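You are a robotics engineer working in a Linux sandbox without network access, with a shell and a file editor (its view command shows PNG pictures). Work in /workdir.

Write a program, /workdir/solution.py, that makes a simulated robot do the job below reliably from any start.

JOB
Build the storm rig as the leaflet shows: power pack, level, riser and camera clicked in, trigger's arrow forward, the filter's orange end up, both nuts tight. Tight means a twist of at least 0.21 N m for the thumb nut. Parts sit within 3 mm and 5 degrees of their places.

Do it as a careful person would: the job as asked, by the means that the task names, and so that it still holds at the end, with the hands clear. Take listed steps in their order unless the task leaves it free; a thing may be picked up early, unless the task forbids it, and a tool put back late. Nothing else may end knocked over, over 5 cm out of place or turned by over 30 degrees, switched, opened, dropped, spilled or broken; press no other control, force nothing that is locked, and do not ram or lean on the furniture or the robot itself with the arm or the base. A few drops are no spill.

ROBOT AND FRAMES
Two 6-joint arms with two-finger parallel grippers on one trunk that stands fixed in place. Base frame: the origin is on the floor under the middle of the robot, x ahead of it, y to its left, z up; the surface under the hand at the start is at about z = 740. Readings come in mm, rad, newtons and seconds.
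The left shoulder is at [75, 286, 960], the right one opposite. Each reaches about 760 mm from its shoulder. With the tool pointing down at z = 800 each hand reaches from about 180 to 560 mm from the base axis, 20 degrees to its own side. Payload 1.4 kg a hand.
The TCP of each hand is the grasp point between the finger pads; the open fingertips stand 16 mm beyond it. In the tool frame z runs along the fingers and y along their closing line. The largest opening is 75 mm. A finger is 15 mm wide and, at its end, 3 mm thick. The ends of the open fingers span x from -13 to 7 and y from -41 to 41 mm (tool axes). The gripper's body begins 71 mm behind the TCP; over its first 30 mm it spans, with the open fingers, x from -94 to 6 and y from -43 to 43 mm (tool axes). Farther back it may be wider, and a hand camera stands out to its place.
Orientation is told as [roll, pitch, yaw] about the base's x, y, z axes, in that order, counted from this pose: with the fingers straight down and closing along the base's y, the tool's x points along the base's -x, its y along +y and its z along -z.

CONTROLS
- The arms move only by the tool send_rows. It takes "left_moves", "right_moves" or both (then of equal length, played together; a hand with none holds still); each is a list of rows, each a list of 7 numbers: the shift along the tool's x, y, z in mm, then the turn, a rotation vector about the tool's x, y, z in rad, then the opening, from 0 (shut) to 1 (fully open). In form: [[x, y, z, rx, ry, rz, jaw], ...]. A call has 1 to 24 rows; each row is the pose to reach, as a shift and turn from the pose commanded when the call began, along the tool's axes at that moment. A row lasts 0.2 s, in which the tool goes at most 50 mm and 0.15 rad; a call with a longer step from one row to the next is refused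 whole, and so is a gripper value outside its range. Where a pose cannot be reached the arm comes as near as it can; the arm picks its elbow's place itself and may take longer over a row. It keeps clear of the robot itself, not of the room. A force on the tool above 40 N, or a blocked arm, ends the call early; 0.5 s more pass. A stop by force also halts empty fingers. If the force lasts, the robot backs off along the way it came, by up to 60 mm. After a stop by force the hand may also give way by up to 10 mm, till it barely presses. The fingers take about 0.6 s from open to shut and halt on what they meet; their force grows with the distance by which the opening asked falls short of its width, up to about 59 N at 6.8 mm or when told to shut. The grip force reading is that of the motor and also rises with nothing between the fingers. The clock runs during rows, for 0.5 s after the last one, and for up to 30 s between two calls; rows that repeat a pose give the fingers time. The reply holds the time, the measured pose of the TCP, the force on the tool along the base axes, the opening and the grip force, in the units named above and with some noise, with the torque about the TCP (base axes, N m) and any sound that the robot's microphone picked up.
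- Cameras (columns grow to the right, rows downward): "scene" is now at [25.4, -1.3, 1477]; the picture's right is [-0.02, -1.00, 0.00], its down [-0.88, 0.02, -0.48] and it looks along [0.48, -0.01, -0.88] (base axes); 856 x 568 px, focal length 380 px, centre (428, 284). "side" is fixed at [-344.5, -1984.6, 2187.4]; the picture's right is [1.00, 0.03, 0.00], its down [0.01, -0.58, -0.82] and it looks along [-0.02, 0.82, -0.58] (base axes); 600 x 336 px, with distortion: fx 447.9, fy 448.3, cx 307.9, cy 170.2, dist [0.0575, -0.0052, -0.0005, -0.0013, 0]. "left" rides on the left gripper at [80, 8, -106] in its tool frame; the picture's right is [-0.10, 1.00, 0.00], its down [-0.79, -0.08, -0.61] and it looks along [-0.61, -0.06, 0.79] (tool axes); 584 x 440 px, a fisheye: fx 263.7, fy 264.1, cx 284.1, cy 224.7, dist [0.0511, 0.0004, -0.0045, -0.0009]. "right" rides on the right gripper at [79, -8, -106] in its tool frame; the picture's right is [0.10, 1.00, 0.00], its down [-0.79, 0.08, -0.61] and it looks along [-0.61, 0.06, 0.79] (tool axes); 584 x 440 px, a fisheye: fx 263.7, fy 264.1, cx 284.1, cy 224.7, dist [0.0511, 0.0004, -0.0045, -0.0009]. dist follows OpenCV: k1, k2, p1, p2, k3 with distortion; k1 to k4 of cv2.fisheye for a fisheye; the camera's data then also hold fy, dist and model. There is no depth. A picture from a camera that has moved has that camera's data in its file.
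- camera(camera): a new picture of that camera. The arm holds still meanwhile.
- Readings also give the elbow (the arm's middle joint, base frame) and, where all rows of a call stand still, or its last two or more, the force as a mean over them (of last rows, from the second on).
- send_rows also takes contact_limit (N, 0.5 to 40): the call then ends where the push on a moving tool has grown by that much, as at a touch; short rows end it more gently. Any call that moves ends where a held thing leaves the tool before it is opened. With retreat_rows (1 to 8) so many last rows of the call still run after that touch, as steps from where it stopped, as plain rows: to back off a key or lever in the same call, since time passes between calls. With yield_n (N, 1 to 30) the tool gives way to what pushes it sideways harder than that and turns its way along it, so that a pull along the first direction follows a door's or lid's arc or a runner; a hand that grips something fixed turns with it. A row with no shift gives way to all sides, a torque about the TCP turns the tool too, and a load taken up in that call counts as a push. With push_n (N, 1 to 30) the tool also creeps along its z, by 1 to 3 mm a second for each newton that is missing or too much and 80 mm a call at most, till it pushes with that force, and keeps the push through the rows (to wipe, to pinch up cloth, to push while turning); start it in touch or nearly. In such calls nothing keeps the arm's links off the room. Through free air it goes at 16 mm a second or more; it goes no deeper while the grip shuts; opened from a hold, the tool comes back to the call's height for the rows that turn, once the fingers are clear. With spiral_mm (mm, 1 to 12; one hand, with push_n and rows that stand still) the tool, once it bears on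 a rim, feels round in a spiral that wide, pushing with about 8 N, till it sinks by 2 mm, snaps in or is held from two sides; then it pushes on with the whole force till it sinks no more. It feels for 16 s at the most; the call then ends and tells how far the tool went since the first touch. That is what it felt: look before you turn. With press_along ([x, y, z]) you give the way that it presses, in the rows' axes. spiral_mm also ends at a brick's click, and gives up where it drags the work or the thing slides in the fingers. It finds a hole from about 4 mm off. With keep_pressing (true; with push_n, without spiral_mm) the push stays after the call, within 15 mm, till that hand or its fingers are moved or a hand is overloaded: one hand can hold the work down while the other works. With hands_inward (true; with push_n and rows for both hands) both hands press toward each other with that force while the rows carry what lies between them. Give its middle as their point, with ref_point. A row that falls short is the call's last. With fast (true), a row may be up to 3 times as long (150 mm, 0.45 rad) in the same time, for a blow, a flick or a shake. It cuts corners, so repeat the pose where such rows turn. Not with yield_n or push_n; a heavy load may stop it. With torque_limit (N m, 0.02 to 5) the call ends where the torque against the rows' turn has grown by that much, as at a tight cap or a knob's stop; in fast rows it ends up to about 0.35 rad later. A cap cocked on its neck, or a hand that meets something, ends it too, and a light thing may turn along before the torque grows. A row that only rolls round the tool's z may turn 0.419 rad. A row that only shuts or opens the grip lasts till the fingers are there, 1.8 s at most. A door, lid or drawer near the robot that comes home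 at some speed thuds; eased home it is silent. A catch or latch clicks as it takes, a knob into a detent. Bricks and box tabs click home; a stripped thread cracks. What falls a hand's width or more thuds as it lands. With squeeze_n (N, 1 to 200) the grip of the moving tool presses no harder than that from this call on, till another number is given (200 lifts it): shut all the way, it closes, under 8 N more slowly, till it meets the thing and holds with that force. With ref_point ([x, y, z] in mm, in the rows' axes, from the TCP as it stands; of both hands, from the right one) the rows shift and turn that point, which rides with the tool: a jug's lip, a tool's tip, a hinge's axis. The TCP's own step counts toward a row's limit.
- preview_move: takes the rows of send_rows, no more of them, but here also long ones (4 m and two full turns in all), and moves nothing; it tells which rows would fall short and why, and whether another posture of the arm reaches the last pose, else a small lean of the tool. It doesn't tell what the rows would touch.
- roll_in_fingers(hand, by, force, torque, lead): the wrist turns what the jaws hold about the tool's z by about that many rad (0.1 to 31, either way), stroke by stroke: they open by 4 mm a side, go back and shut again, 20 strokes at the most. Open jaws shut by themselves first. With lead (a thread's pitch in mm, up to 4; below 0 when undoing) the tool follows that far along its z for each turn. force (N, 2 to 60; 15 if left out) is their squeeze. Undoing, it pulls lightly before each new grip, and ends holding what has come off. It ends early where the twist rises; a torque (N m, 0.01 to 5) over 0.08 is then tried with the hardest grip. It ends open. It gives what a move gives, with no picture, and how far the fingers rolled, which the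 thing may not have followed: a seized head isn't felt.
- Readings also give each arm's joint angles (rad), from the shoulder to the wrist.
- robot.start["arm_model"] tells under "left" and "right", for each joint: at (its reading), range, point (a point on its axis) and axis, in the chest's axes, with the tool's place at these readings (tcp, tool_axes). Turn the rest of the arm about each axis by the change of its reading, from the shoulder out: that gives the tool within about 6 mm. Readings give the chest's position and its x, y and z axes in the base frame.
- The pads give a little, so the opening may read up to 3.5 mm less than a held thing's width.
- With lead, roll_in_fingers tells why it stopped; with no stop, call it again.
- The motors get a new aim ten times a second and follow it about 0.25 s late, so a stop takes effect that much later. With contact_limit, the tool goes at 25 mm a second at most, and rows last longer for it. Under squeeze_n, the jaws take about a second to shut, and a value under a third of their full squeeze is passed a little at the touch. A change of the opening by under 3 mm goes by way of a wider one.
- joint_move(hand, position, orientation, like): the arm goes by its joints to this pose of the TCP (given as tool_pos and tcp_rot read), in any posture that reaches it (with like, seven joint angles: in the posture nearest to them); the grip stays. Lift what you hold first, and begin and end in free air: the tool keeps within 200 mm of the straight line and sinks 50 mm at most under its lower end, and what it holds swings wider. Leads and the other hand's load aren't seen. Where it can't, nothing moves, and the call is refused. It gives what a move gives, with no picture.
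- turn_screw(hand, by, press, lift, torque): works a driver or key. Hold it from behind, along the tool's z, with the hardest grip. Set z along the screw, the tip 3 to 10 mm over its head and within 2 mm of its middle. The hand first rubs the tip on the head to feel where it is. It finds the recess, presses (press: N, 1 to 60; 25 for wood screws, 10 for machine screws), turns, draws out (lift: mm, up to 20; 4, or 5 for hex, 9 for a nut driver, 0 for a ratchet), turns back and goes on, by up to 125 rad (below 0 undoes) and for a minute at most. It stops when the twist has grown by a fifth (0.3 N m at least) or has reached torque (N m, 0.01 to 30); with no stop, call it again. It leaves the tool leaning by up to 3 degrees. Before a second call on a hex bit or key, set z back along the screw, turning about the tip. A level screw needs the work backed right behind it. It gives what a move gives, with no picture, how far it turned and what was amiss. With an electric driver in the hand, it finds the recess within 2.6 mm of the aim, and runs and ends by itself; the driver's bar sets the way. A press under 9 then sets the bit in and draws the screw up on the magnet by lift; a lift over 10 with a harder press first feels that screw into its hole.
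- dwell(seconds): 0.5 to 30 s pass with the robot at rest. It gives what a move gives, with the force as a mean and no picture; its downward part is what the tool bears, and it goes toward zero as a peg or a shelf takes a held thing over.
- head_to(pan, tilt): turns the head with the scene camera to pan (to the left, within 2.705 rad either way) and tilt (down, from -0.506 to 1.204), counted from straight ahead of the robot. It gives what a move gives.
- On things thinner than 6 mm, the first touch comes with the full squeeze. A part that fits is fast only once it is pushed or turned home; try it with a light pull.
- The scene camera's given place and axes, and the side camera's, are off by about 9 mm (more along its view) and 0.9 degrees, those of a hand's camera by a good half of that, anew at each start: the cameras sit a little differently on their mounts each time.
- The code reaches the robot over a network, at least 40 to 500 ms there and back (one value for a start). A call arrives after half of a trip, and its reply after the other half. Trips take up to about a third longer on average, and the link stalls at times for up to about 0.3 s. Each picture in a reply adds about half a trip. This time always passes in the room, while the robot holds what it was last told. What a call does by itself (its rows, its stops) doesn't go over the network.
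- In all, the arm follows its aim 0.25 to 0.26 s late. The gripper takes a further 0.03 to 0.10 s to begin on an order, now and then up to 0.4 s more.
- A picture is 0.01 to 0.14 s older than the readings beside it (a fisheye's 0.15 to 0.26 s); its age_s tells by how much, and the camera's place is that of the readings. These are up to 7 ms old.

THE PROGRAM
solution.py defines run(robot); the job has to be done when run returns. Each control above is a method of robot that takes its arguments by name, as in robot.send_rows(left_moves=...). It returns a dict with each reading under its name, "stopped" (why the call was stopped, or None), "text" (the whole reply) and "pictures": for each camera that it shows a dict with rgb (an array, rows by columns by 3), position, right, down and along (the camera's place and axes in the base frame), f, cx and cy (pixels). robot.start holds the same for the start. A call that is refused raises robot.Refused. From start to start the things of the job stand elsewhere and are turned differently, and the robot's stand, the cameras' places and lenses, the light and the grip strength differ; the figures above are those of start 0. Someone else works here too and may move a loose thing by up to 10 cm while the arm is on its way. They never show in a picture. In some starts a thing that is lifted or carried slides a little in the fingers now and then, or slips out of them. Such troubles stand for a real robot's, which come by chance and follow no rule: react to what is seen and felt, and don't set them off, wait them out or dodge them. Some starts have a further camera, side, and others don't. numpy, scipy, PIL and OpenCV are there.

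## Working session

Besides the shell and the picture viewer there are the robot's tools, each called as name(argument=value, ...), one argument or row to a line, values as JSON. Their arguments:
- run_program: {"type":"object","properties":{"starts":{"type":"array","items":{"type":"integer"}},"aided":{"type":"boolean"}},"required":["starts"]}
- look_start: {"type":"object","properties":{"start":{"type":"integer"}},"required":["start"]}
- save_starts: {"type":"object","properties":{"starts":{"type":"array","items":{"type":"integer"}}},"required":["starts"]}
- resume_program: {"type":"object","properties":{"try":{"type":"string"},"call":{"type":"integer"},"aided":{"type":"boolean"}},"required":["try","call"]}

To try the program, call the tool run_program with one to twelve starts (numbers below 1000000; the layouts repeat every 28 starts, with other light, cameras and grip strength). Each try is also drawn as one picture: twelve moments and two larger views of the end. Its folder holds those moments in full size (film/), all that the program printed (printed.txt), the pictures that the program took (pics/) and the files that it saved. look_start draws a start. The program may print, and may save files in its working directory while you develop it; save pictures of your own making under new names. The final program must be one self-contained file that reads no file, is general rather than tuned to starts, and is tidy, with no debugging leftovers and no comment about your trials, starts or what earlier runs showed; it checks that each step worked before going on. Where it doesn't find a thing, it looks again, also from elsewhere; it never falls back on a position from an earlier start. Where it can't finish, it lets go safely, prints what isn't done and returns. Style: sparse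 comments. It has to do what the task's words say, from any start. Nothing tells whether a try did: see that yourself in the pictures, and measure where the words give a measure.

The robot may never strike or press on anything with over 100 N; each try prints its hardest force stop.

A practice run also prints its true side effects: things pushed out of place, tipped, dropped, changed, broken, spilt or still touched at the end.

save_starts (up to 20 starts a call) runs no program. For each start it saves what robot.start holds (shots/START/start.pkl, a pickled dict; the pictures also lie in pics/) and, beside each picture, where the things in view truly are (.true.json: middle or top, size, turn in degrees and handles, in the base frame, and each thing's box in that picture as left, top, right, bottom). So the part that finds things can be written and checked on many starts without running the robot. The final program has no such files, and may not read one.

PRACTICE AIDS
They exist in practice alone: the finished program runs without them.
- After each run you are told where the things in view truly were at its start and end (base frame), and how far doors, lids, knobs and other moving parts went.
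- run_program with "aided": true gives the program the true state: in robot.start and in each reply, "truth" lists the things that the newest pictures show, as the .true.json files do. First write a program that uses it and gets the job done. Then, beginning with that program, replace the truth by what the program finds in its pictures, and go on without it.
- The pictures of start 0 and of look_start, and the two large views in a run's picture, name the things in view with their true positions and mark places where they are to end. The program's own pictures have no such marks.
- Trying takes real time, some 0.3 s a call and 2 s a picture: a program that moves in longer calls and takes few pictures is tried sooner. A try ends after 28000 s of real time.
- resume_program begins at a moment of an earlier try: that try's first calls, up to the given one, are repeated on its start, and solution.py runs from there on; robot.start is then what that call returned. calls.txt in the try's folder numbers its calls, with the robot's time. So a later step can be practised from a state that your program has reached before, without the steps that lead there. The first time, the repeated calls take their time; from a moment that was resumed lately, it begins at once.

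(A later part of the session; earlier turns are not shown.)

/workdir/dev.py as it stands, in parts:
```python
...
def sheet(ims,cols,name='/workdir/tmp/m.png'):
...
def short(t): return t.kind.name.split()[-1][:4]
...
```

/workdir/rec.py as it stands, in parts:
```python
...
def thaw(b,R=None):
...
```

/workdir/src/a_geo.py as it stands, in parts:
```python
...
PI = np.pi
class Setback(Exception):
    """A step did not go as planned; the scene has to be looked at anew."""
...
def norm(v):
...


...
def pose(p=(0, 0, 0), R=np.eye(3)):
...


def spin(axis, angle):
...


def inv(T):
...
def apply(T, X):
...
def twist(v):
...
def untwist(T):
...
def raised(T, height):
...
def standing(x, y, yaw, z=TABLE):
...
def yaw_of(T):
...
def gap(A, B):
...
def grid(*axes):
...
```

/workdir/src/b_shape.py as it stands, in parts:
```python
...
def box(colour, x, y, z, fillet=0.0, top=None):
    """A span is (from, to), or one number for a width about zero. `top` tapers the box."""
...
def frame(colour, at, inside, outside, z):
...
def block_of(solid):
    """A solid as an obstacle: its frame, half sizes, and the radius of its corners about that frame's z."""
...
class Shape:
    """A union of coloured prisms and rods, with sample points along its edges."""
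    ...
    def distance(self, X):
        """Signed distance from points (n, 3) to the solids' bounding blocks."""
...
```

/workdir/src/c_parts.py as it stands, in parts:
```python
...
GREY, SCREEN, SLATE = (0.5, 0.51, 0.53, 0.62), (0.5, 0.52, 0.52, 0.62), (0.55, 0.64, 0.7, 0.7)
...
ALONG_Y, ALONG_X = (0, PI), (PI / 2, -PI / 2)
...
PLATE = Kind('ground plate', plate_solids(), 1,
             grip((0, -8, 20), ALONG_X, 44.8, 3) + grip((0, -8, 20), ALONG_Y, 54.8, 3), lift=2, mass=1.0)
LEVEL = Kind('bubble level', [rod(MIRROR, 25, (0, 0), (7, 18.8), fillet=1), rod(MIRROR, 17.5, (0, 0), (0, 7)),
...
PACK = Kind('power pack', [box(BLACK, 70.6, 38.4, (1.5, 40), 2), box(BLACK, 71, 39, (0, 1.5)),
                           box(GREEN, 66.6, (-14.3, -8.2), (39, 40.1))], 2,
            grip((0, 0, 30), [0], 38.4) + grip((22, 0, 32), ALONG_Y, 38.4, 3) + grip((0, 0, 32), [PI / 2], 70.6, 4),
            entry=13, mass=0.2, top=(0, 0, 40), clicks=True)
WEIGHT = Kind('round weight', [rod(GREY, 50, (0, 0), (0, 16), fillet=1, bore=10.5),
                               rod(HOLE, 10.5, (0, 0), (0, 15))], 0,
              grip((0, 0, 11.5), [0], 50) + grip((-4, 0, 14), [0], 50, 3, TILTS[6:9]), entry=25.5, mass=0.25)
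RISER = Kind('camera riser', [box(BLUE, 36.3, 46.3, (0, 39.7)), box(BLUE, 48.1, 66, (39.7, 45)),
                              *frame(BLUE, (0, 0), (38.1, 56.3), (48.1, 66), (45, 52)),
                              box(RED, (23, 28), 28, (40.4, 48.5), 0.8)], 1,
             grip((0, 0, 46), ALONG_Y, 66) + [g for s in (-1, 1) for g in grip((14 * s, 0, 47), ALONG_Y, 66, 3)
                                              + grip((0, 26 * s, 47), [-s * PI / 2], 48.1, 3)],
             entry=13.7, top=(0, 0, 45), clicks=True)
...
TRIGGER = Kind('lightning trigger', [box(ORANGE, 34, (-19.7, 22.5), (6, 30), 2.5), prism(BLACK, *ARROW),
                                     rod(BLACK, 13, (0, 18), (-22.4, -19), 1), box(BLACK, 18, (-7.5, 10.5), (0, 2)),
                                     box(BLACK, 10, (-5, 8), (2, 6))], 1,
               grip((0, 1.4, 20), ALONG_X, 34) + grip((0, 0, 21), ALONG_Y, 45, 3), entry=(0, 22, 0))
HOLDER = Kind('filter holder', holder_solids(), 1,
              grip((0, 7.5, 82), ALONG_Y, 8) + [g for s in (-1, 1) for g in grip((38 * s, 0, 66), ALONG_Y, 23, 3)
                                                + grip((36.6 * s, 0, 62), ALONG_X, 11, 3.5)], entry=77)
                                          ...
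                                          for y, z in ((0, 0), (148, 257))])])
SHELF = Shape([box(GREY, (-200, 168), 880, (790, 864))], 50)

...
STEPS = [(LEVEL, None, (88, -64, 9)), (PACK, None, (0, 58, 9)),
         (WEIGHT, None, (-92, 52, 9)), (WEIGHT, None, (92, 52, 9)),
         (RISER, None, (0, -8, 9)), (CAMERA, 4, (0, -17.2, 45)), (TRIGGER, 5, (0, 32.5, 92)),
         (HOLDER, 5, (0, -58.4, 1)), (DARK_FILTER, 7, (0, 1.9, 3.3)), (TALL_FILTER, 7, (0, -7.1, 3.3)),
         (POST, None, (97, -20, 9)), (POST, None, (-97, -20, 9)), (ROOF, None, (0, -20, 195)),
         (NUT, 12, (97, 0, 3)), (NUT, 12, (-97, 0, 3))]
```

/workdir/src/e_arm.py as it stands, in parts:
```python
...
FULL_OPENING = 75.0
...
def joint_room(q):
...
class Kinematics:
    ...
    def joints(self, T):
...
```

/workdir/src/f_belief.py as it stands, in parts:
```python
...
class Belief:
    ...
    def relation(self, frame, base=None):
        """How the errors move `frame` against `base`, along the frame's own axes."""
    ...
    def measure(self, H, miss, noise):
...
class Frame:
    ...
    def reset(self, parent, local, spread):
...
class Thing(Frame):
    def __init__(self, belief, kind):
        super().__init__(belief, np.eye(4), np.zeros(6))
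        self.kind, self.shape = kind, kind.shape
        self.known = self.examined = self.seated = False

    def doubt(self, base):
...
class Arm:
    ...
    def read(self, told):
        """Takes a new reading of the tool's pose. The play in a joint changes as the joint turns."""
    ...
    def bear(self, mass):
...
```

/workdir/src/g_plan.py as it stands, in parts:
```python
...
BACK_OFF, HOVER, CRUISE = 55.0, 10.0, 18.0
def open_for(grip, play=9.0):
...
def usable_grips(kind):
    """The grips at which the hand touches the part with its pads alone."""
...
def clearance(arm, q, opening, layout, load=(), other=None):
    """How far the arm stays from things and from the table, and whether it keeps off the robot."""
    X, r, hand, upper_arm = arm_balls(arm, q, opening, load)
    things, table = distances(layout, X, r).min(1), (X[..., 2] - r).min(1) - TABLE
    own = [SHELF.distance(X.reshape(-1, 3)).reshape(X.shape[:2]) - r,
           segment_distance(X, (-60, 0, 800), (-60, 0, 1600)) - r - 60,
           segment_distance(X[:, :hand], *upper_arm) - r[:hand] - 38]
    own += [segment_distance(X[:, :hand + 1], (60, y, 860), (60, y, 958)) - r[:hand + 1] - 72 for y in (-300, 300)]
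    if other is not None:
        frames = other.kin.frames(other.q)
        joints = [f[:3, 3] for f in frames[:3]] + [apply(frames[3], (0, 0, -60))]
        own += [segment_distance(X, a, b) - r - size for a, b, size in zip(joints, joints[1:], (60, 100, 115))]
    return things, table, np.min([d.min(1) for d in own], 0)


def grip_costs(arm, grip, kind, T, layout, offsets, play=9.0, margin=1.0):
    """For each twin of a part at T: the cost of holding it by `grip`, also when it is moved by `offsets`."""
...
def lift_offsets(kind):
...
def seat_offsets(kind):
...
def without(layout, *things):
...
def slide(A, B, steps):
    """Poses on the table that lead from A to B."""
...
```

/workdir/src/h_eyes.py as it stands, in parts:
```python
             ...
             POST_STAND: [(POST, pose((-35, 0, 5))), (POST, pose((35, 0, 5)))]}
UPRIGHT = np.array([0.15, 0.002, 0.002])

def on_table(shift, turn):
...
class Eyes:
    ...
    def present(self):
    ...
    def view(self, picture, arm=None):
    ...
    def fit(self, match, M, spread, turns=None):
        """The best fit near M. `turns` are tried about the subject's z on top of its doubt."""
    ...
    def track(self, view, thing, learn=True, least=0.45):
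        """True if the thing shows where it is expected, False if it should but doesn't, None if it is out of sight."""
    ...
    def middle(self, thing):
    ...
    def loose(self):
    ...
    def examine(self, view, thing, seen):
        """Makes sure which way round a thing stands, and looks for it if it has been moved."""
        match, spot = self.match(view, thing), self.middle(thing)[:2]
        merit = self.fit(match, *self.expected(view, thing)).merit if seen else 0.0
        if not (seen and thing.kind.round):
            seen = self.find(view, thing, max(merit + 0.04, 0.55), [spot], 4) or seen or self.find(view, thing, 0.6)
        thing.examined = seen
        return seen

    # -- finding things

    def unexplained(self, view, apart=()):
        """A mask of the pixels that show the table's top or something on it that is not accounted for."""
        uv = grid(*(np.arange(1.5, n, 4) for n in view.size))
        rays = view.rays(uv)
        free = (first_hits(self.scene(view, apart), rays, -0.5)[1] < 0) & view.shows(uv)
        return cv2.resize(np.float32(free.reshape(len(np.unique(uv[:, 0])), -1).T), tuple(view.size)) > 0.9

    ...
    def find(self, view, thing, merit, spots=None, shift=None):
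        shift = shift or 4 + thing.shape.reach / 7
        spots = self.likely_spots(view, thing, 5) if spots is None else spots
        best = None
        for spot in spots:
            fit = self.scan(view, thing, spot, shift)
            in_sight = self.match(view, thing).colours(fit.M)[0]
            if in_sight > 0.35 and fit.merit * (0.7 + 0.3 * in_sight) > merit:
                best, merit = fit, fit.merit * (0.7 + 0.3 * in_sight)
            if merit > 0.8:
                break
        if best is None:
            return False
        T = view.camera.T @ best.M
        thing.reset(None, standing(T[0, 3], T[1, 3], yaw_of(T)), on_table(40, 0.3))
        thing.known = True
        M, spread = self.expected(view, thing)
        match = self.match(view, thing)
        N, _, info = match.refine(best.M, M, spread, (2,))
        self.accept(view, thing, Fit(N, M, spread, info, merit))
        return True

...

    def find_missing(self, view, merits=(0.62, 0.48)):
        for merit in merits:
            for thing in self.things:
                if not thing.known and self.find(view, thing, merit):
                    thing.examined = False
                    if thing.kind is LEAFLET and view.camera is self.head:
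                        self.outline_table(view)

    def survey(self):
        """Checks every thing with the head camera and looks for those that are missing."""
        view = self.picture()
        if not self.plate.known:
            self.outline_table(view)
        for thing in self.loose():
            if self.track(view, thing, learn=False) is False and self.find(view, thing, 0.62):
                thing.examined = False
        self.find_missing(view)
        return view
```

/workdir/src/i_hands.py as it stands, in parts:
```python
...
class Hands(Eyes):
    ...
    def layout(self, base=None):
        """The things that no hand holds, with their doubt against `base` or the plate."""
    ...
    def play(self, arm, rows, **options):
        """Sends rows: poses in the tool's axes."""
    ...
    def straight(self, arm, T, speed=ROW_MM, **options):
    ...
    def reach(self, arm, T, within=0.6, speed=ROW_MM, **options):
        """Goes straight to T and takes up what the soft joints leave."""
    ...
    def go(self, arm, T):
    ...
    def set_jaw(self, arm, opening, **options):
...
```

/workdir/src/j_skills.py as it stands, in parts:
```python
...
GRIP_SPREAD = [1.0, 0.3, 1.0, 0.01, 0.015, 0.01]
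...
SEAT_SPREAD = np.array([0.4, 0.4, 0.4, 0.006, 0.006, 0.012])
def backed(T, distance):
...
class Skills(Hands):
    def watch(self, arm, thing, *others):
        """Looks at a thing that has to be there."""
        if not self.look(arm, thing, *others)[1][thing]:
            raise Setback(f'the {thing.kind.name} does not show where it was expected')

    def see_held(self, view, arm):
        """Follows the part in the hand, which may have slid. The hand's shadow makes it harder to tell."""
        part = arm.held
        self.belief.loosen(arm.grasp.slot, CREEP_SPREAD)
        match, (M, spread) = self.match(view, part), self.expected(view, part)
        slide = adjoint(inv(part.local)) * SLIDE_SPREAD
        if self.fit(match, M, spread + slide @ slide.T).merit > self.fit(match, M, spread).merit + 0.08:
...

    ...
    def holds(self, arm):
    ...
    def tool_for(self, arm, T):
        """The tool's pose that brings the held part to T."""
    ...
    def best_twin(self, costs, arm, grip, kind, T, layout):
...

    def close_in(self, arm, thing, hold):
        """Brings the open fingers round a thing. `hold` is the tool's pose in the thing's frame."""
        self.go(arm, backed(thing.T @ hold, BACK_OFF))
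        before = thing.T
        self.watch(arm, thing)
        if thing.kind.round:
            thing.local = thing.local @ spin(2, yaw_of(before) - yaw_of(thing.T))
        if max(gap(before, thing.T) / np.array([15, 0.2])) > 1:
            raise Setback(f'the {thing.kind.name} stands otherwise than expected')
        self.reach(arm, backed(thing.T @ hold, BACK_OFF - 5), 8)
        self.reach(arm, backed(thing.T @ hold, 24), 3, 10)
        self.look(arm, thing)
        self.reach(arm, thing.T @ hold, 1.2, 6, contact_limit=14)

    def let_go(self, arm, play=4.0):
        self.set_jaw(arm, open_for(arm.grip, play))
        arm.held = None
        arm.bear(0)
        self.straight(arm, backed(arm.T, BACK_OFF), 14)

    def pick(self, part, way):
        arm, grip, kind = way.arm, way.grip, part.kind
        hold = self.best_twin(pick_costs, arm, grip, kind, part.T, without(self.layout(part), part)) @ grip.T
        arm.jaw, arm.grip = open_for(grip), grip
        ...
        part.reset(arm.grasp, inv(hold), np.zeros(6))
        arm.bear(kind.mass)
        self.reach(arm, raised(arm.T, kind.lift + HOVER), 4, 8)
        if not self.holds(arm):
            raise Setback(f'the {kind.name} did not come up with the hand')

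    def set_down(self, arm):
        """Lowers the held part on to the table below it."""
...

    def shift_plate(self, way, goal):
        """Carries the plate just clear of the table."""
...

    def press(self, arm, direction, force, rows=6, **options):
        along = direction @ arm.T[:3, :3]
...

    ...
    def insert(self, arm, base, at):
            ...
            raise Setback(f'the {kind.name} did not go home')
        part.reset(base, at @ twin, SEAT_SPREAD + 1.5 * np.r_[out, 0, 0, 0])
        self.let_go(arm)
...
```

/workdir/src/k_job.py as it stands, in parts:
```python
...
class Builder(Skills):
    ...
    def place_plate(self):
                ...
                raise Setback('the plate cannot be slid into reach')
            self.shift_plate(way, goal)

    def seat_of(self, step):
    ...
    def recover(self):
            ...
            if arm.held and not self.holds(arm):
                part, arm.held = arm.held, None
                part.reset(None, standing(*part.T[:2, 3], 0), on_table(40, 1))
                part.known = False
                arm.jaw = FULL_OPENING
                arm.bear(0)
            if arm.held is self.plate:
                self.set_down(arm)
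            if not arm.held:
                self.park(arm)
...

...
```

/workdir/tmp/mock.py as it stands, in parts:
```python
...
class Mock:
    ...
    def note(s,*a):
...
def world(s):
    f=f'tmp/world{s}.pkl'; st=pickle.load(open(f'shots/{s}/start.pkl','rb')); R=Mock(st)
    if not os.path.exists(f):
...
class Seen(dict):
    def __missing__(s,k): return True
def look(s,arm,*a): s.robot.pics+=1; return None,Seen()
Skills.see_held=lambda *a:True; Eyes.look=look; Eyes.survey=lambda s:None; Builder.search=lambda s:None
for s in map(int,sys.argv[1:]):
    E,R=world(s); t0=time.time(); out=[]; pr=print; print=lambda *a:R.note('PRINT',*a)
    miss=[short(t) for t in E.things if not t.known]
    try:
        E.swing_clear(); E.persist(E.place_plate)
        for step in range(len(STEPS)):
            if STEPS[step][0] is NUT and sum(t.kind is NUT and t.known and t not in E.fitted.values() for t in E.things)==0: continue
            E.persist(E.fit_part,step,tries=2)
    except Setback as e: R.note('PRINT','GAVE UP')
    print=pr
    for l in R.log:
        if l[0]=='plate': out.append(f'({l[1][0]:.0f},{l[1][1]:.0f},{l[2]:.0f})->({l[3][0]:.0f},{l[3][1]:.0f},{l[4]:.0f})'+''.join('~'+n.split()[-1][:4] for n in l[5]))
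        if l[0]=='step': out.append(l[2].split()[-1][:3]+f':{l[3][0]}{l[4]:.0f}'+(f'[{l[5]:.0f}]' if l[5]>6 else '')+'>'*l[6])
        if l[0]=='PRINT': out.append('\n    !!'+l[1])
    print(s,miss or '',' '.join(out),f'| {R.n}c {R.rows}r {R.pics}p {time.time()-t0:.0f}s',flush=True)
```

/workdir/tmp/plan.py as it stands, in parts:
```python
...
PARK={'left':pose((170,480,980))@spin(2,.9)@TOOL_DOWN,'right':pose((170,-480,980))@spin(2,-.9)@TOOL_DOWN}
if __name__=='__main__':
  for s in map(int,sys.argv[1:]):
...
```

```bash
cd /workdir && cat > tmp/ed.py <<'E'
def sub(f,a,b,n=1):
    f=[x for x in __import__('glob').glob('/workdir/src/'+f+'*')][0] if len(f)==1 else f
    s=open(f).read(); assert s.count(a)>=1,(f,a); open(f,'w').write(s.replace(a,b) if n==0 else s.replace(a,b,n))
def between(f,a,b,new):
    """replace from the start of a up to (not including) b"""
    f=[x for x in __import__('glob').glob('/workdir/src/'+f+'*')][0] if len(f)==1 else f
    s=open(f).read(); i=s.index(a); j=s.index(b,i+len(a)) if b else len(s); open(f,'w').write(s[:i]+new+s[j:])
E
python - <<'E'
exec(open('tmp/ed.py').read())
sub('c',"SHELF = Shape([box(GREY, (-200, 168), 880, (790, 864))], 50)","SHELF = Shape([box(GREY, (-200, 159), 860, (793, 856))], 50)")
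sub('g',"SHELF.distance(X.reshape(-1, 3)).reshape(X.shape[:2]) - r,","SHELF.distance(X.reshape(-1, 3)).reshape(X.shape[:2]) - r - 9,")
sub('c',"lift=2, mass=1.0)","lift=0, mass=1.1)")
sub('f',"""        self.known = self.examined = self.seated = False
""","""        self.known = self.examined = False
        self.not_at = []

    def lose(self):
        self.reset(None, standing(*self.T[:2, 3], 0), np.zeros(6))
        self.known = False
""")
between('h',"        if not (seen and thing.kind.round):","    # -- finding things",
"""        if not (seen and thing.kind.round):
            seen = (self.find(view, thing, max(merit + 0.04, 0.55), [spot], 4) or seen
                    or any(self.find(view, thing, least) for least in MERITS))
        if seen is False and norm(self.middle(thing) - view.camera.T[:3, 3]) < 340:
            thing.not_at.append(spot)
            thing.lose()
        thing.examined = seen
        return seen

""")
sub('h',"UPRIGHT = ","MERITS = (0.62, 0.48)\nUPRIGHT = ")
sub('h',"def find_missing(self, view, merits=(0.62, 0.48)):","def find_missing(self, view, merits=MERITS):")
sub('h',"""            if in_sight > 0.35 and fit.merit""","""            place = apply(view.camera.T @ fit.M, thing.shape.middle)[:2]
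            if fit.merit < 0.7 and any(norm(place - wrong) < 20 for wrong in thing.not_at):
                continue
            if in_sight > 0.35 and fit.merit""")
sub('h',"""            if self.track(view, thing, learn=False) is False and self.find(view, thing, 0.62):
                thing.examined = False
""","""            if self.track(view, thing, learn=False) is False:
                self.find(view, thing, MERITS[0])
                thing.examined = False
""")
between('j',"    def close_in(","    def let_go(",
'''    def close_in(self, arm, thing, hold):
        """Brings the open fingers round a thing. `hold` is the tool's pose in the thing's frame."""
        def check():
            seen = self.look(arm, thing)[1][thing]
            if thing.kind.round:
                thing.local = thing.local @ spin(2, yaw_of(before) - yaw_of(thing.T))
            if seen is False or max(gap(before, thing.T) / np.array([18, 0.2])) > 1:
                raise Setback(f'the {thing.kind.name} does not stand as expected')
        before = thing.T
        self.go(arm, backed(thing.T @ hold, BACK_OFF))
        check()
        self.reach(arm, backed(thing.T @ hold, BACK_OFF - 5), 8)
        self.reach(arm, backed(thing.T @ hold, 26), 3, 10)
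        check()
        if gap(arm.T, backed(thing.T @ hold, 26))[0] > 4:
            self.reach(arm, backed(thing.T @ hold, 26), 3, 10)
        self.reach(arm, thing.T @ hold, 1.2, 6, contact_limit=14)

    def relax(self, arm):
        """Lets the hand give way till it no longer strains at what it holds."""
        self.play(arm, [np.eye(4)] * 5, yield_n=1.5)

''')
between('j',"    def watch(self","    def see_held","")
between('j',"    def pick(","        arm.bear(kind.mass)",
'''    def take_hold(self, part, way):
        arm, grip, kind = way.arm, way.grip, part.kind
        hold = self.best_twin(pick_costs, arm, grip, kind, part.T, without(self.layout(part), part)) @ grip.T
        arm.jaw, arm.grip = open_for(grip), grip
        self.close_in(arm, part, hold)
        offset = untwist(inv(arm.T) @ part.T @ hold) * (1, 0, 1, 0, 1, 0)
        self.set_jaw(arm, 0)
        if not self.holds(arm):
            self.let_go(arm, 9)
            raise Setback(f'the fingers did not get hold of the {kind.name}')
        arm.held, arm.home = part, (part.parent, part.local)
        arm.grasp.reset(arm, twist(offset), GRIP_SPREAD)
        part.reset(arm.grasp, inv(hold), np.zeros(6))
''')
sub('j',"""        arm.bear(kind.mass)
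""","""        arm.bear(kind.mass)

    def pick(self, part, way):
        arm, kind = way.arm, part.kind
        self.take_hold(part, way)
""")
between('j',"    def shift_plate(","    def press(",
'''    def slide_plate(self, way, goal):
        """The plate is too heavy to carry: the hand takes half of its weight and slides it."""
        arm, plate = way.arm, self.plate
        self.take_hold(plate, way)
        path = slide(plate.T, goal, int(max(gap(plate.T, goal) / np.array([40, 0.3]))) + 2)
        try:
            self.straight(arm, raised(arm.T, 8), 6)
            for T in path[1:]:
                self.straight(arm, self.tool_for(arm, standing(*T[:2, 3], yaw_of(T), plate.T[2, 3])), 10)
            self.reach(arm, self.tool_for(arm, standing(*goal[:2, 3], yaw_of(goal), plate.T[2, 3])), 4, 8)
        finally:
            self.relax(arm)
            plate.reset(None, standing(*plate.T[:2, 3], yaw_of(plate.T)), on_table(5, 0.05))
            self.let_go(arm, 8)
        self.look(arm, plate)

''')
sub('j',"""        part.reset(base, at @ twin, SEAT_SPREAD""","""        self.relax(arm)
        part.reset(base, at @ twin, SEAT_SPREAD""")
sub('k',"self.shift_plate(","self.slide_plate(")
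sub('k',"""                part, arm.held = arm.held, None
                part.reset(None, standing(*part.T[:2, 3], 0), on_table(40, 1))
                part.known = False
                arm.jaw = FULL_OPENING
                arm.bear(0)
            if arm.held is self.plate:
                self.set_down(arm)
""","""                arm.held.lose()
                arm.held, arm.jaw = None, FULL_OPENING
                arm.bear(0)
""")
E
rm tmp/world*.pkl; (python tmp/mock.py $(seq 0 2 27) > tmp/mo_a.txt 2>&1 & python tmp/mock.py $(seq 1 2 27) > tmp/mo_b.txt 2>&1; wait); cat tmp/mo_a.txt tmp/mo_b.txt | grep -v "GAVE UP" | uniq | cut -c1-260
```

```text
0  (381,-42,-95)->(340,-20,-60)~nut lev:r0 
    !!Setback: no way to bring a power pack to its place. 
2  (451,-119,-92)->(403,-140,-75) lev:r10 pac:l50[8]> pac:r0 wei:l20 
    !!Setback: no way to bring a round weight to its place. 
4  (421,-38,-91)->(380,-20,-90) lev:l10 pac:r30 wei:l30 wei:l30 ris:r0> ris:r0 cam:r0 tri:r10 hol:r10 fil:r10 fil:r20 pos:l30 pos:l20 roo:l20 
    !!Setback: no way to bring a thumb nut to its place. 
6  (518,-23,-115)->(363,40,-105)~nut lev:l10 pac:r44 wei:l38 wei:l50[11]> wei:r0 ris:r0 cam:r10> cam:r10 tri:r12 hol:r20> hol:r20 fil:r20 fil:r20 pos:l20 pos:l30 roo:l30 nut:r0 nut:l0 | 296c 2649r 124p 25s
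8  (355,-50,-90)->(360,-40,-75) lev:r12 
    !!Setback: no way to bring a power pack to its place. 
10  (450,-172,-90)->(343,-160,-90)~nut~nut lev:r0 pac:r12 wei:r30 wei:r38 ris:r0 cam:r0 tri:r38 hol:r30 fil:r10 fil:r20 pos:l50 pos:l30 roo:r20 nut:r0 nut:l0> nut:r0 | 269c 2315r 120p 30s
12  (417,-122,-85)->(380,-160,-85) lev:r0 pac:r38[9]> pac:r0 wei:l30 wei:r38 ris:r0 cam:r0 tri:r44> 
    !!Setback: there is no room for the hand at the lightning trigger. 
14  (456,-131,-93)->(363,-40,-75) lev:r0 pac:r44 wei:l44 
    !!Setback: no way to bring a round weight to its place. 
16  (359,-117,-90)->(320,-100,-75) lev:l30 pac:r38 wei:l0 wei:l30 ris:r0 cam:r0 tri:r20> tri:r0 hol:r0 fil:r0 fil:r10 pos:l38 pos:l10 roo:l20 nut:r0 
    !!Setback: no way to bring a thumb nut to its place. 
18  (401,-171,-67)->(320,-100,-75) lev:r0 pac:r38 wei:l30 wei:r30 ris:r0 cam:r0 tri:r0 hol:r0 fil:r0 fil:r10 pos:l38 pos:l20 roo:l20 nut:l0> nut:r0 nut:l30[10]> nut:r0 | 258c 2256r 116p 24s
20  (405,0,-90)->(405,0,-90) lev:r0 pac:r30 wei:l20 wei:l44 ris:r0 cam:r10 tri:r38> tri:r20 hol:r10 fil:r10 fil:r20 pos:l30 pos:l20 roo:l30 
    !!Setback: no way to bring a thumb nut to its place. 
22  (427,-275,-97)->(400,-240,-97) lev:r30 pac:r0 wei:r30 wei:l30> wei:r0 ris:r20 cam:r0 tri:r10 hol:r38 fil:r10 fil:r20 pos:r50 pos:l44 roo:r20 nut:r20[9]> nut:r0 
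    !!Setback: no way to bring a thumb nut to its place. 
24  (419,-38,-91)->(343,-40,-91) lev:r0 
    !!Setback: no way to bring a power pack to its place. 
26  (517,-157,-87)->(391,-200,-90)~nut~pack lev:r0 pac:r20 wei:r0 wei:l50[12]> wei:r0 
    !!Setback: no way to bring a camera riser to its place. 
1  (353,-58,-91)->(320,-80,-75) lev:l20 pac:r10 wei:l0 wei:l30 ris:r0 cam:r0 tri:r38> tri:r0 hol:r12 fil:r0 fil:r10 pos:l38 pos:l10 roo:l0> roo:l20 nut:r0> nut:l0 
    !!Setback: no way to bring a thumb nut to its place. 
3  (440,-218,-84)->(343,-220,-90)~nut lev:r0 pac:r20[9]> pac:r0 wei:l20 
    !!Setback: no way to bring a round weight to its place. 
5  (454,-249,-95)->(420,-260,-90) lev:r0 pac:r0 wei:r38 wei:l30> wei:r0 ris:r0 cam:r10 tri:r10 hol:r0 fil:r10 fil:r20 pos:r50 pos:l44 roo:r20 nut:r0 
    !!Setback: no way to bring a thumb nut to its place. 
7  (456,-106,-90)->(391,0,-90)~roof 
    !!Setback: the rain roof cannot be shifted. (456,-106,-90)->(391,0,-90)~roof 
    !!Setback: the rain roof cannot be shifted. 
9  (394,-48,-87)->(360,-20,-87) lev:l20 pac:r38 wei:l0 
    !!Setback: no free way for the left arm. wei:l0 wei:l44 ris:r10 cam:r10 tri:r10> tri:r10 hol:r10 fil:r10 fil:r10 pos:l30 pos:l20 roo:l20 nut:r44[11]> nut:r0 
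    !!Setback: no way to bring a thumb nut to its place. 
11  (421,-90,-87)->(360,-40,-75)~nut lev:r25 pac:r30 wei:l0 wei:l38 ris:r12 cam:r0 tri:r20 hol:r0 fil:r10 fil:r20 pos:l30 pos:l20 roo:l20 nut:r0> nut:l0 
    !!Setback: no way to bring a thumb nut to its place. 
13  (451,-112,-91)->(343,-80,-90)~nut lev:r0 pac:r20[7]> pac:r0 wei:l0 wei:r38 ris:r0 cam:r0 tri:r10 hol:r10 fil:r10 fil:r10 pos:l38 pos:l20 roo:l30 nut:r0 
    !!Setback: no way to bring a thumb nut to its place. 
15  (455,-100,-90)->(403,-140,-75)~leve lev:l38 pac:l44 wei:l0 wei:r30 ris:r10 cam:r0 tri:r10 hol:r20 fil:r0 fil:r10 pos:l60 pos:l20 roo:l38 
    !!Setback: no way to bring a thumb nut to its place. 
17  (463,-132,-98)->(391,0,-90)~nut~nut lev:r0 pac:r30[9]> pac:r10 wei:l30 wei:r44 ris:r10 cam:r10 tri:r0> tri:r20 
    !!Setback: no way to bring a filter holder to its place. 
19  (324,-294,93)->(300,-180,93) lev:r0 pac:r0[8]> pac:r0 wei:r10 wei:r44 ris:r0 cam:r0 tri:r20 hol:r30 fil:r10 fil:r20 pos:l20 pos:r30 roo:r10 nut:r12[9]> nut:r0 nut:r38[10]> nut:r0 | 265c 2262r 120p 21s
21  (359,-131,-92)->(340,-120,-75) lev:r0 pac:r30 wei:l0 wei:l38 ris:r0 cam:r0 tri:r25[8]> tri:r30 hol:r0 fil:r0 fil:r10 pos:l44 pos:l20 roo:l30 nut:l38[12]> nut:r0 
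    !!Setback: no way to bring a thumb nut to its place. 
23  (427,-69,-87)->(360,-20,-75) lev:r0 pac:r0 wei:r30 wei:l30 ris:r0 cam:r0 tri:r30 hol:r12 fil:r10 fil:r20 pos:l30 pos:l20 roo:l20 
    !!Setback: no way to bring a thumb nut to its place. 
25  (355,-122,-92)->(340,-140,-92) lev:r0 pac:r20 wei:l0 wei:l38 ris:r0 cam:r20> cam:r0 tri:r20 hol:r10 fil:r0 fil:r10 pos:l50 pos:l20 roo:r20 nut:r0 nut:r0 | 246c 2144r 112p 24s
27  (539,-139,-87)->(391,-20,-87)~nut~weig lev:r0 
    !!Setback: no way to bring a power pack to its place. 
```

```bash
cd /workdir && python - <<'E'
exec(open('tmp/ed.py').read())
sub('tmp/mock.py',"def look(s,arm,*a): s.robot.pics+=1; return None,Seen()",
'''def look(s,arm,*a):
    s.robot.pics+=1
    for t in dict.fromkeys([*s.loose(),*a]):
        if norm(s.middle(t)-arm.camera.T[:3,3])<330+2*t.shape.reach: s.belief.measure(s.belief.relation(t,arm.camera),np.zeros(6),[.8,.8,.8,.01,.01,.01])
    return None,Seen()
def why(E,step):
    K=STEPS[step][0]; base,at=E.seat_of(step)
    for part in E.present():
        if part.kind is K and part not in E.fitted.values():
            for tag,T,lay,offs,play in (('pick',part.T,without(E.layout(part),part),lift_offsets(K),9),('seat',base.T@at,without(E.layout(base),part),seat_offsets(K),4)):
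                ok=0; best=-9; blk={}
                for arm in E.arms:
                    for g in usable_grips(K):
                        if np.isfinite(grip_costs(arm,g,K,T,lay,offs,play).min()): ok+=1; continue
                        rm=joint_room(arm.kin.joints(T@pose(offs)@(K.twins@g.T)[:,None])).min(1).max(); best=max(best,rm)
                        if np.isfinite(grip_costs(arm,g,K,T,{},offs,play).min()):
                            b=tuple(sorted({short(t) for t in lay if not np.isfinite(grip_costs(arm,g,K,T,{t:lay[t]},offs,play).min())})); blk[b]=blk.get(b,0)+1
                if not ok: E.note('PRINT',f'  {tag} at {T[:2,3].round()} yaw {np.degrees(yaw_of(T)):.0f} dist {min(norm(T[:2,3]-(60,y)) for y in (-300,300)):.0f} room {best:.2f} {blk}')''')
sub('tmp/mock.py',"    except Setback as e: R.note('PRINT','GAVE UP')","    except Setback as e:\n        if 'no way' in str(e): why(E,step)")
E
cat > tmp/mo.sh <<'E'
cd /workdir; a=(); b=(); i=0; for s in "$@"; do if (( i%2 )); then b+=($s); else a+=($s); fi; i=$((i+1)); done
python tmp/mock.py ${a[@]} > tmp/mo_a.txt 2>&1 & python tmp/mock.py ${b[@]} > tmp/mo_b.txt 2>&1; wait; cat tmp/mo_a.txt tmp/mo_b.txt | uniq | cut -c1-260
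E
bash tmp/mo.sh 0 8 24 27 2 3 14 26 17 20 23 5
```

```text
0  (381,-42,-95)->(340,-20,-60)~nut lev:r0 
    !!Setback: no way to bring a power pack to its place. 
    !!  pick at [ 575. -196.] yaw -81 dist 525 room 1.28 {('leaf',): 1, ('came',): 4} | 41c 348r 14p 16s
24  (419,-38,-91)->(343,-40,-91) lev:r0 
    !!Setback: no way to bring a power pack to its place. 
    !!  pick at [ 676. -391.] yaw -2 dist 623 room 1.04 {('filt',): 7, ('filt', 'stan'): 2} | 28c 232r 10p 4s
2  (451,-119,-92)->(403,-140,-75) lev:r0 pac:l50[9]> pac:r12 wei:l20 
    !!Setback: no way to bring a round weight to its place. 
    !!  pick at [623. 327.] yaw -108 dist 564 room 1.17 {('post',): 7} | 71c 634r 28p 6s
14  (456,-131,-93)->(363,-40,-75) lev:r0 pac:r38 wei:l44 
    !!Setback: no way to bring a round weight to its place. 
    !!  pick at [727. 177.] yaw -172 dist 678 room 0.78 {('post',): 1} | 60c 512r 24p 6s
17  (463,-132,-98)->(391,0,-90)~nut~nut lev:r0 pac:r30 wei:l30 wei:r44 ris:r10 cam:r10 tri:r0> tri:r20 
    !!Setback: no way to bring a filter holder to its place. 
    !!  pick at [ 698. -578.] yaw -67 dist 696 room 0.44 {} | 159c 1375r 64p 15s
23  (427,-69,-87)->(360,-20,-75) lev:r0 pac:r0 wei:r30 wei:l30 ris:r0 cam:r0 tri:r30 hol:r12 fil:r10 fil:r20 pos:l30 pos:l20 roo:l20 nut:l0> 
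    !!Setback: no free way for the left arm. nut:l0> 
    !!Setback: no free way for the left arm. | 204c 1735r 94p 25s
8  (355,-50,-90)->(360,-40,-75) lev:r12 
    !!Setback: no way to bring a power pack to its place. 
    !!  pick at [ 518. -301.] yaw 100 dist 458 room 1.23 {('leaf',): 30, ('came',): 4} | 30c 285r 10p 5s
27  (539,-139,-87)->(391,-20,-87)~nut~weig lev:r0 
    !!Setback: no way to bring a power pack to its place. 
    !!  pick at [ 705. -255.] yaw 129 dist 647 room 0.71 {('came',): 1} | 58c 522r 18p 8s
3  (440,-218,-84)->(343,-220,-90)~nut lev:r0 pac:r20[9]> pac:r0 wei:l20 
    !!Setback: no way to bring a round weight to its place. 
    !!  pick at [728. 122.] yaw 169 dist 691 room 0.69 {('post', 'stan'): 1} | 82c 687r 32p 8s
26  (517,-157,-87)->(391,-200,-90)~nut~pack lev:r0 pac:r20 wei:r0 wei:l50[12]> wei:r0 
    !!Setback: no way to bring a camera riser to its place. 
    !!  pick at [ 735. -512.] yaw -23 dist 708 room 0.74 {('came',): 2} | 107c 915r 43p 10s
20  (405,0,-90)->(405,0,-90) lev:r0 pac:r30 wei:l20 wei:l44 ris:r0 cam:r10 tri:r38> tri:r20 hol:r10 fil:r10 fil:r20 pos:l30 pos:l20 roo:l30 
    !!Setback: no way to bring a thumb nut to its place. 
    !!  pick at [272.  85.] yaw 84 dist 302 room 1.16 {('roof',): 14, ('filt', 'roof'): 1, ('hold', 'roof'): 1} | 205c 1802r 95p 25s
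5  (454,-249,-95)->(420,-260,-90) lev:r0 pac:r0 wei:r38 wei:l30> wei:r0 ris:r0 cam:r10 tri:r10 hol:r0 fil:r10 fil:r20 pos:r50 pos:l44 roo:r20 nut:r0 nut:r38[11]> 
    !!Setback: no free way for the right arm. 
    !!Setback: no free way for the right arm. | 232c 1997r 107p 28s
```

```bash
cd /workdir && cat > tmp/top.py <<'E'
exec(open('dev.py').read())
def top(E,label,k=.42,extra=()):
    im=np.full((int(760*k),int(1330*k),3),255,np.uint8); y1=E.table[1][1]+40
    def uv(P): return np.c_[(y1-P[:,1])*k,(900-P[:,0])*k]
    cv2.rectangle(im,*map(tuple,uv(E.table).astype(int).tolist()),(200,200,200),1)
    for y in(-300,300):
        for r in (500,685): cv2.circle(im,tuple(uv(np.array([[60,y]]))[0].astype(int).tolist()),int(r*k),(200,220,255),1)
    for t,T in [(t,t.T) for t in E.present()]+list(extra):
        for s in t.shape.solids:
            Tb,h,r=block_of(s); P=grid(*[(-x,x) for x in h])
            if r and s['axis']==2: a=np.linspace(0,6.28,16); P=np.c_[r*np.cos(a),r*np.sin(a),0*a]
            P=apply(T@Tb,P) if 'corners' not in s else apply(T,s['corners'])
            H=cv2.convexHull(np.int32(uv(P)*16)); c=tuple(int(min(v,1.1)*200) for v in s['colour'][:3])
            cv2.fillPoly(im,[H],c,cv2.LINE_AA,4)
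    cv2.putText(im,str(label),(3,18),0,.7,(255,0,0),2); return im
if __name__=='__main__':
    sheet([top(thaw(open(f'tmp/world{s}.pkl','rb').read()),s) for s in sys.argv[1:]],3)
E
python tmp/top.py 0 8 24 27 2 3 14 26 17 7 12 19
```

```text
(no output)
```

View /workdir/tmp/m.png

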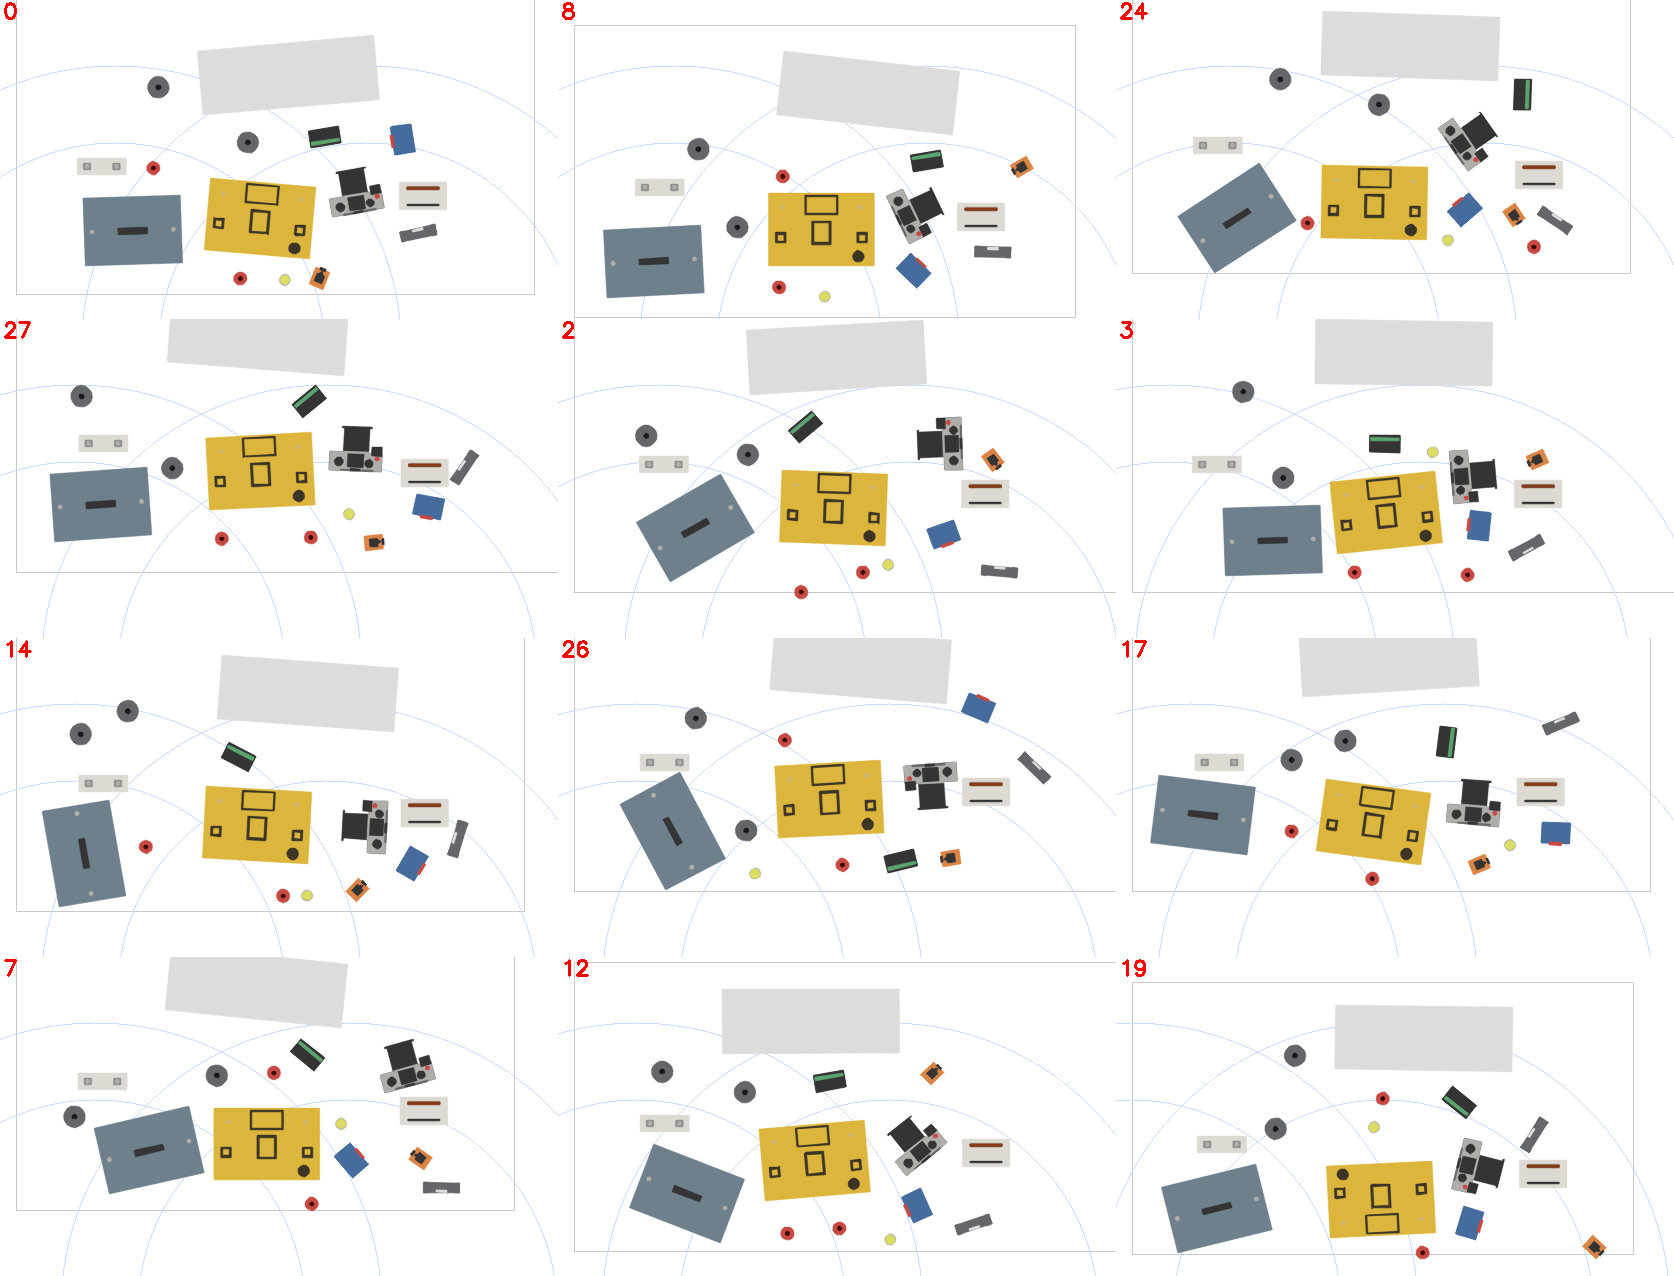

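```bash
cd /workdir && cat > tmp/t.py <<'E'
exec(open('dev.py').read())
rng=np.random.default_rng(0)
def fam(point,closings,width,n,yaw,roll,spread=(0,0,0)):
    c=rng.choice(closings,n)+0.; dy=rng.uniform(-yaw,yaw,n); ro=rng.uniform(-roll,roll,n); ti=rng.uniform(-1.0,1.4,n)
    P=np.array(point)+rng.uniform(-1,1,(n,3))*spread
    return pose(P)@spin(2,c+dy)@spin(0,PI)@spin(2,PI)@spin(1,-ti)@spin(0,ro)@pose((0,0,-8)),np.c_[dy,ro,ti],width
ALL=np.linspace(0,2*PI,72)
F={PACK:[fam((0,0,32),ALONG_Y,38.4,30000,.45,.35,(26,0,2))],
 WEIGHT:[fam((0,0,14),ALL,50,30000,0,.12,(5,5,2)),fam((0,0,23),ALL,0,30000,0,1.2)],
 RISER:[fam((0,0,46),ALONG_X,52,20000,.35,.3,(0,26,3)),fam((0,0,46),ALONG_Y,66,10000,.1,.1,(16,0,3))],
 HOLDER:[fam((38*s,0,60),ALONG_Y,23,15000,.5,.35,(3,0,20)) for s in(-1,1)]+[fam((0,7.5,82),ALONG_Y,8,15000,.5,.35,(25,0,0))],
 TRIGGER:[fam((0,0,22),ALONG_X,34,20000,.4,.3,(0,14,3))]}
for s,K,at in ((0,PACK,(575,-196)),(8,PACK,(518,-301)),(24,PACK,(676,-391)),(27,PACK,(705,-255)),(2,WEIGHT,(623,327)),(3,WEIGHT,(728,122)),(14,WEIGHT,(727,177)),(14,WEIGHT,(670,290)),(26,RISER,(735,-512)),(17,HOLDER,(698,-578))):
    E=thaw(open(f'tmp/world{s}.pkl','rb').read()); part=min(kind(E,K),key=lambda t:norm(t.T[:2,3]-at)); lay={t:(T,1.5) for t,(T,d) in E.layout().items()}
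    for G,par,w in F[K]:
        res=[]
        for arm in E.arms:
            q=arm.kin.joints(part.T@G); ok=np.flatnonzero(joint_room(q)>.06)[:1500]
            if not len(ok): continue
            op=min(75,w+24) if w else 0
            th,ta,ow=clearance(arm,q[ok],op,without(lay,part)); se=clearance(arm,q[ok],op,{part:(part.T,0)})[0]
            g=(th>2)&(ta>2)&(ow>0)&(se>(2 if w else -3))
            res+=[(abs(p[0])+abs(p[1]),*np.degrees(p),t,arm.side) for p,t in zip(par[ok][g],th[g])]
        res=np.array(sorted(res)); print(s,short(part),w,len(res),res[:1,1:].round(),res[res[:,4].argmax(),1:].round() if len(res) else '') if len(res) else print(s,short(part),w,0)
E
python tmp/t.py
```

```text
0 pack 38.4 384 [[  6.   5. -40.   6.   1.]] [ 23.   9. -20.  34.   1.]
8 pack 38.4 121 [[  1.  -3. -41.   2.   1.]] [-16. -13. -36.  24.   1.]
24 pack 38.4 244 [[-1. -1. 36.  2.  1.]] [25. -2. 50. 27.  1.]
27 pack 38.4 220 [[ 0. -8. 48.  3.  1.]] [  9. -15.  33.  35.   1.]
2 weig 50 7 [[ 0.  1. 23.  4. -1.]] [ 0.  6. 22.  8. -1.]
2 weig 0 84 [[ 0.  1. 22.  6. -1.]] [ 0. 64. -0. 35. -1.]
3 weig 50 0
3 weig 0 19 [[  0. -49. -21.  12.  -1.]] [  0. -63.  -6.  19.  -1.]
14 weig 50 0
14 weig 0 46 [[  0. -43.  -2.   5.  -1.]] [  0. -50. -14.  28.  -1.]
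14 weig 50 121 [[ 0. -0. 46. 33. -1.]] [ 0.  1. 49. 35. -1.]
14 weig 0 118 [[ 0. -1. 48.  3. -1.]] [ 0. -2. 50. 45. -1.]
26 rise 52 0
26 rise 66 0
17 hold 23 352 [[-1.  0. 74. 41.  1.]] [-6. -1. 71. 45.  1.]
17 hold 23 8 [[11. -6. 68. 36.  1.]] [ -8. -19.  72.  45.   1.]
17 hold 8 218 [[ 1. -4. 73. 45.  1.]] [ 1. -4. 73. 45.  1.]
```

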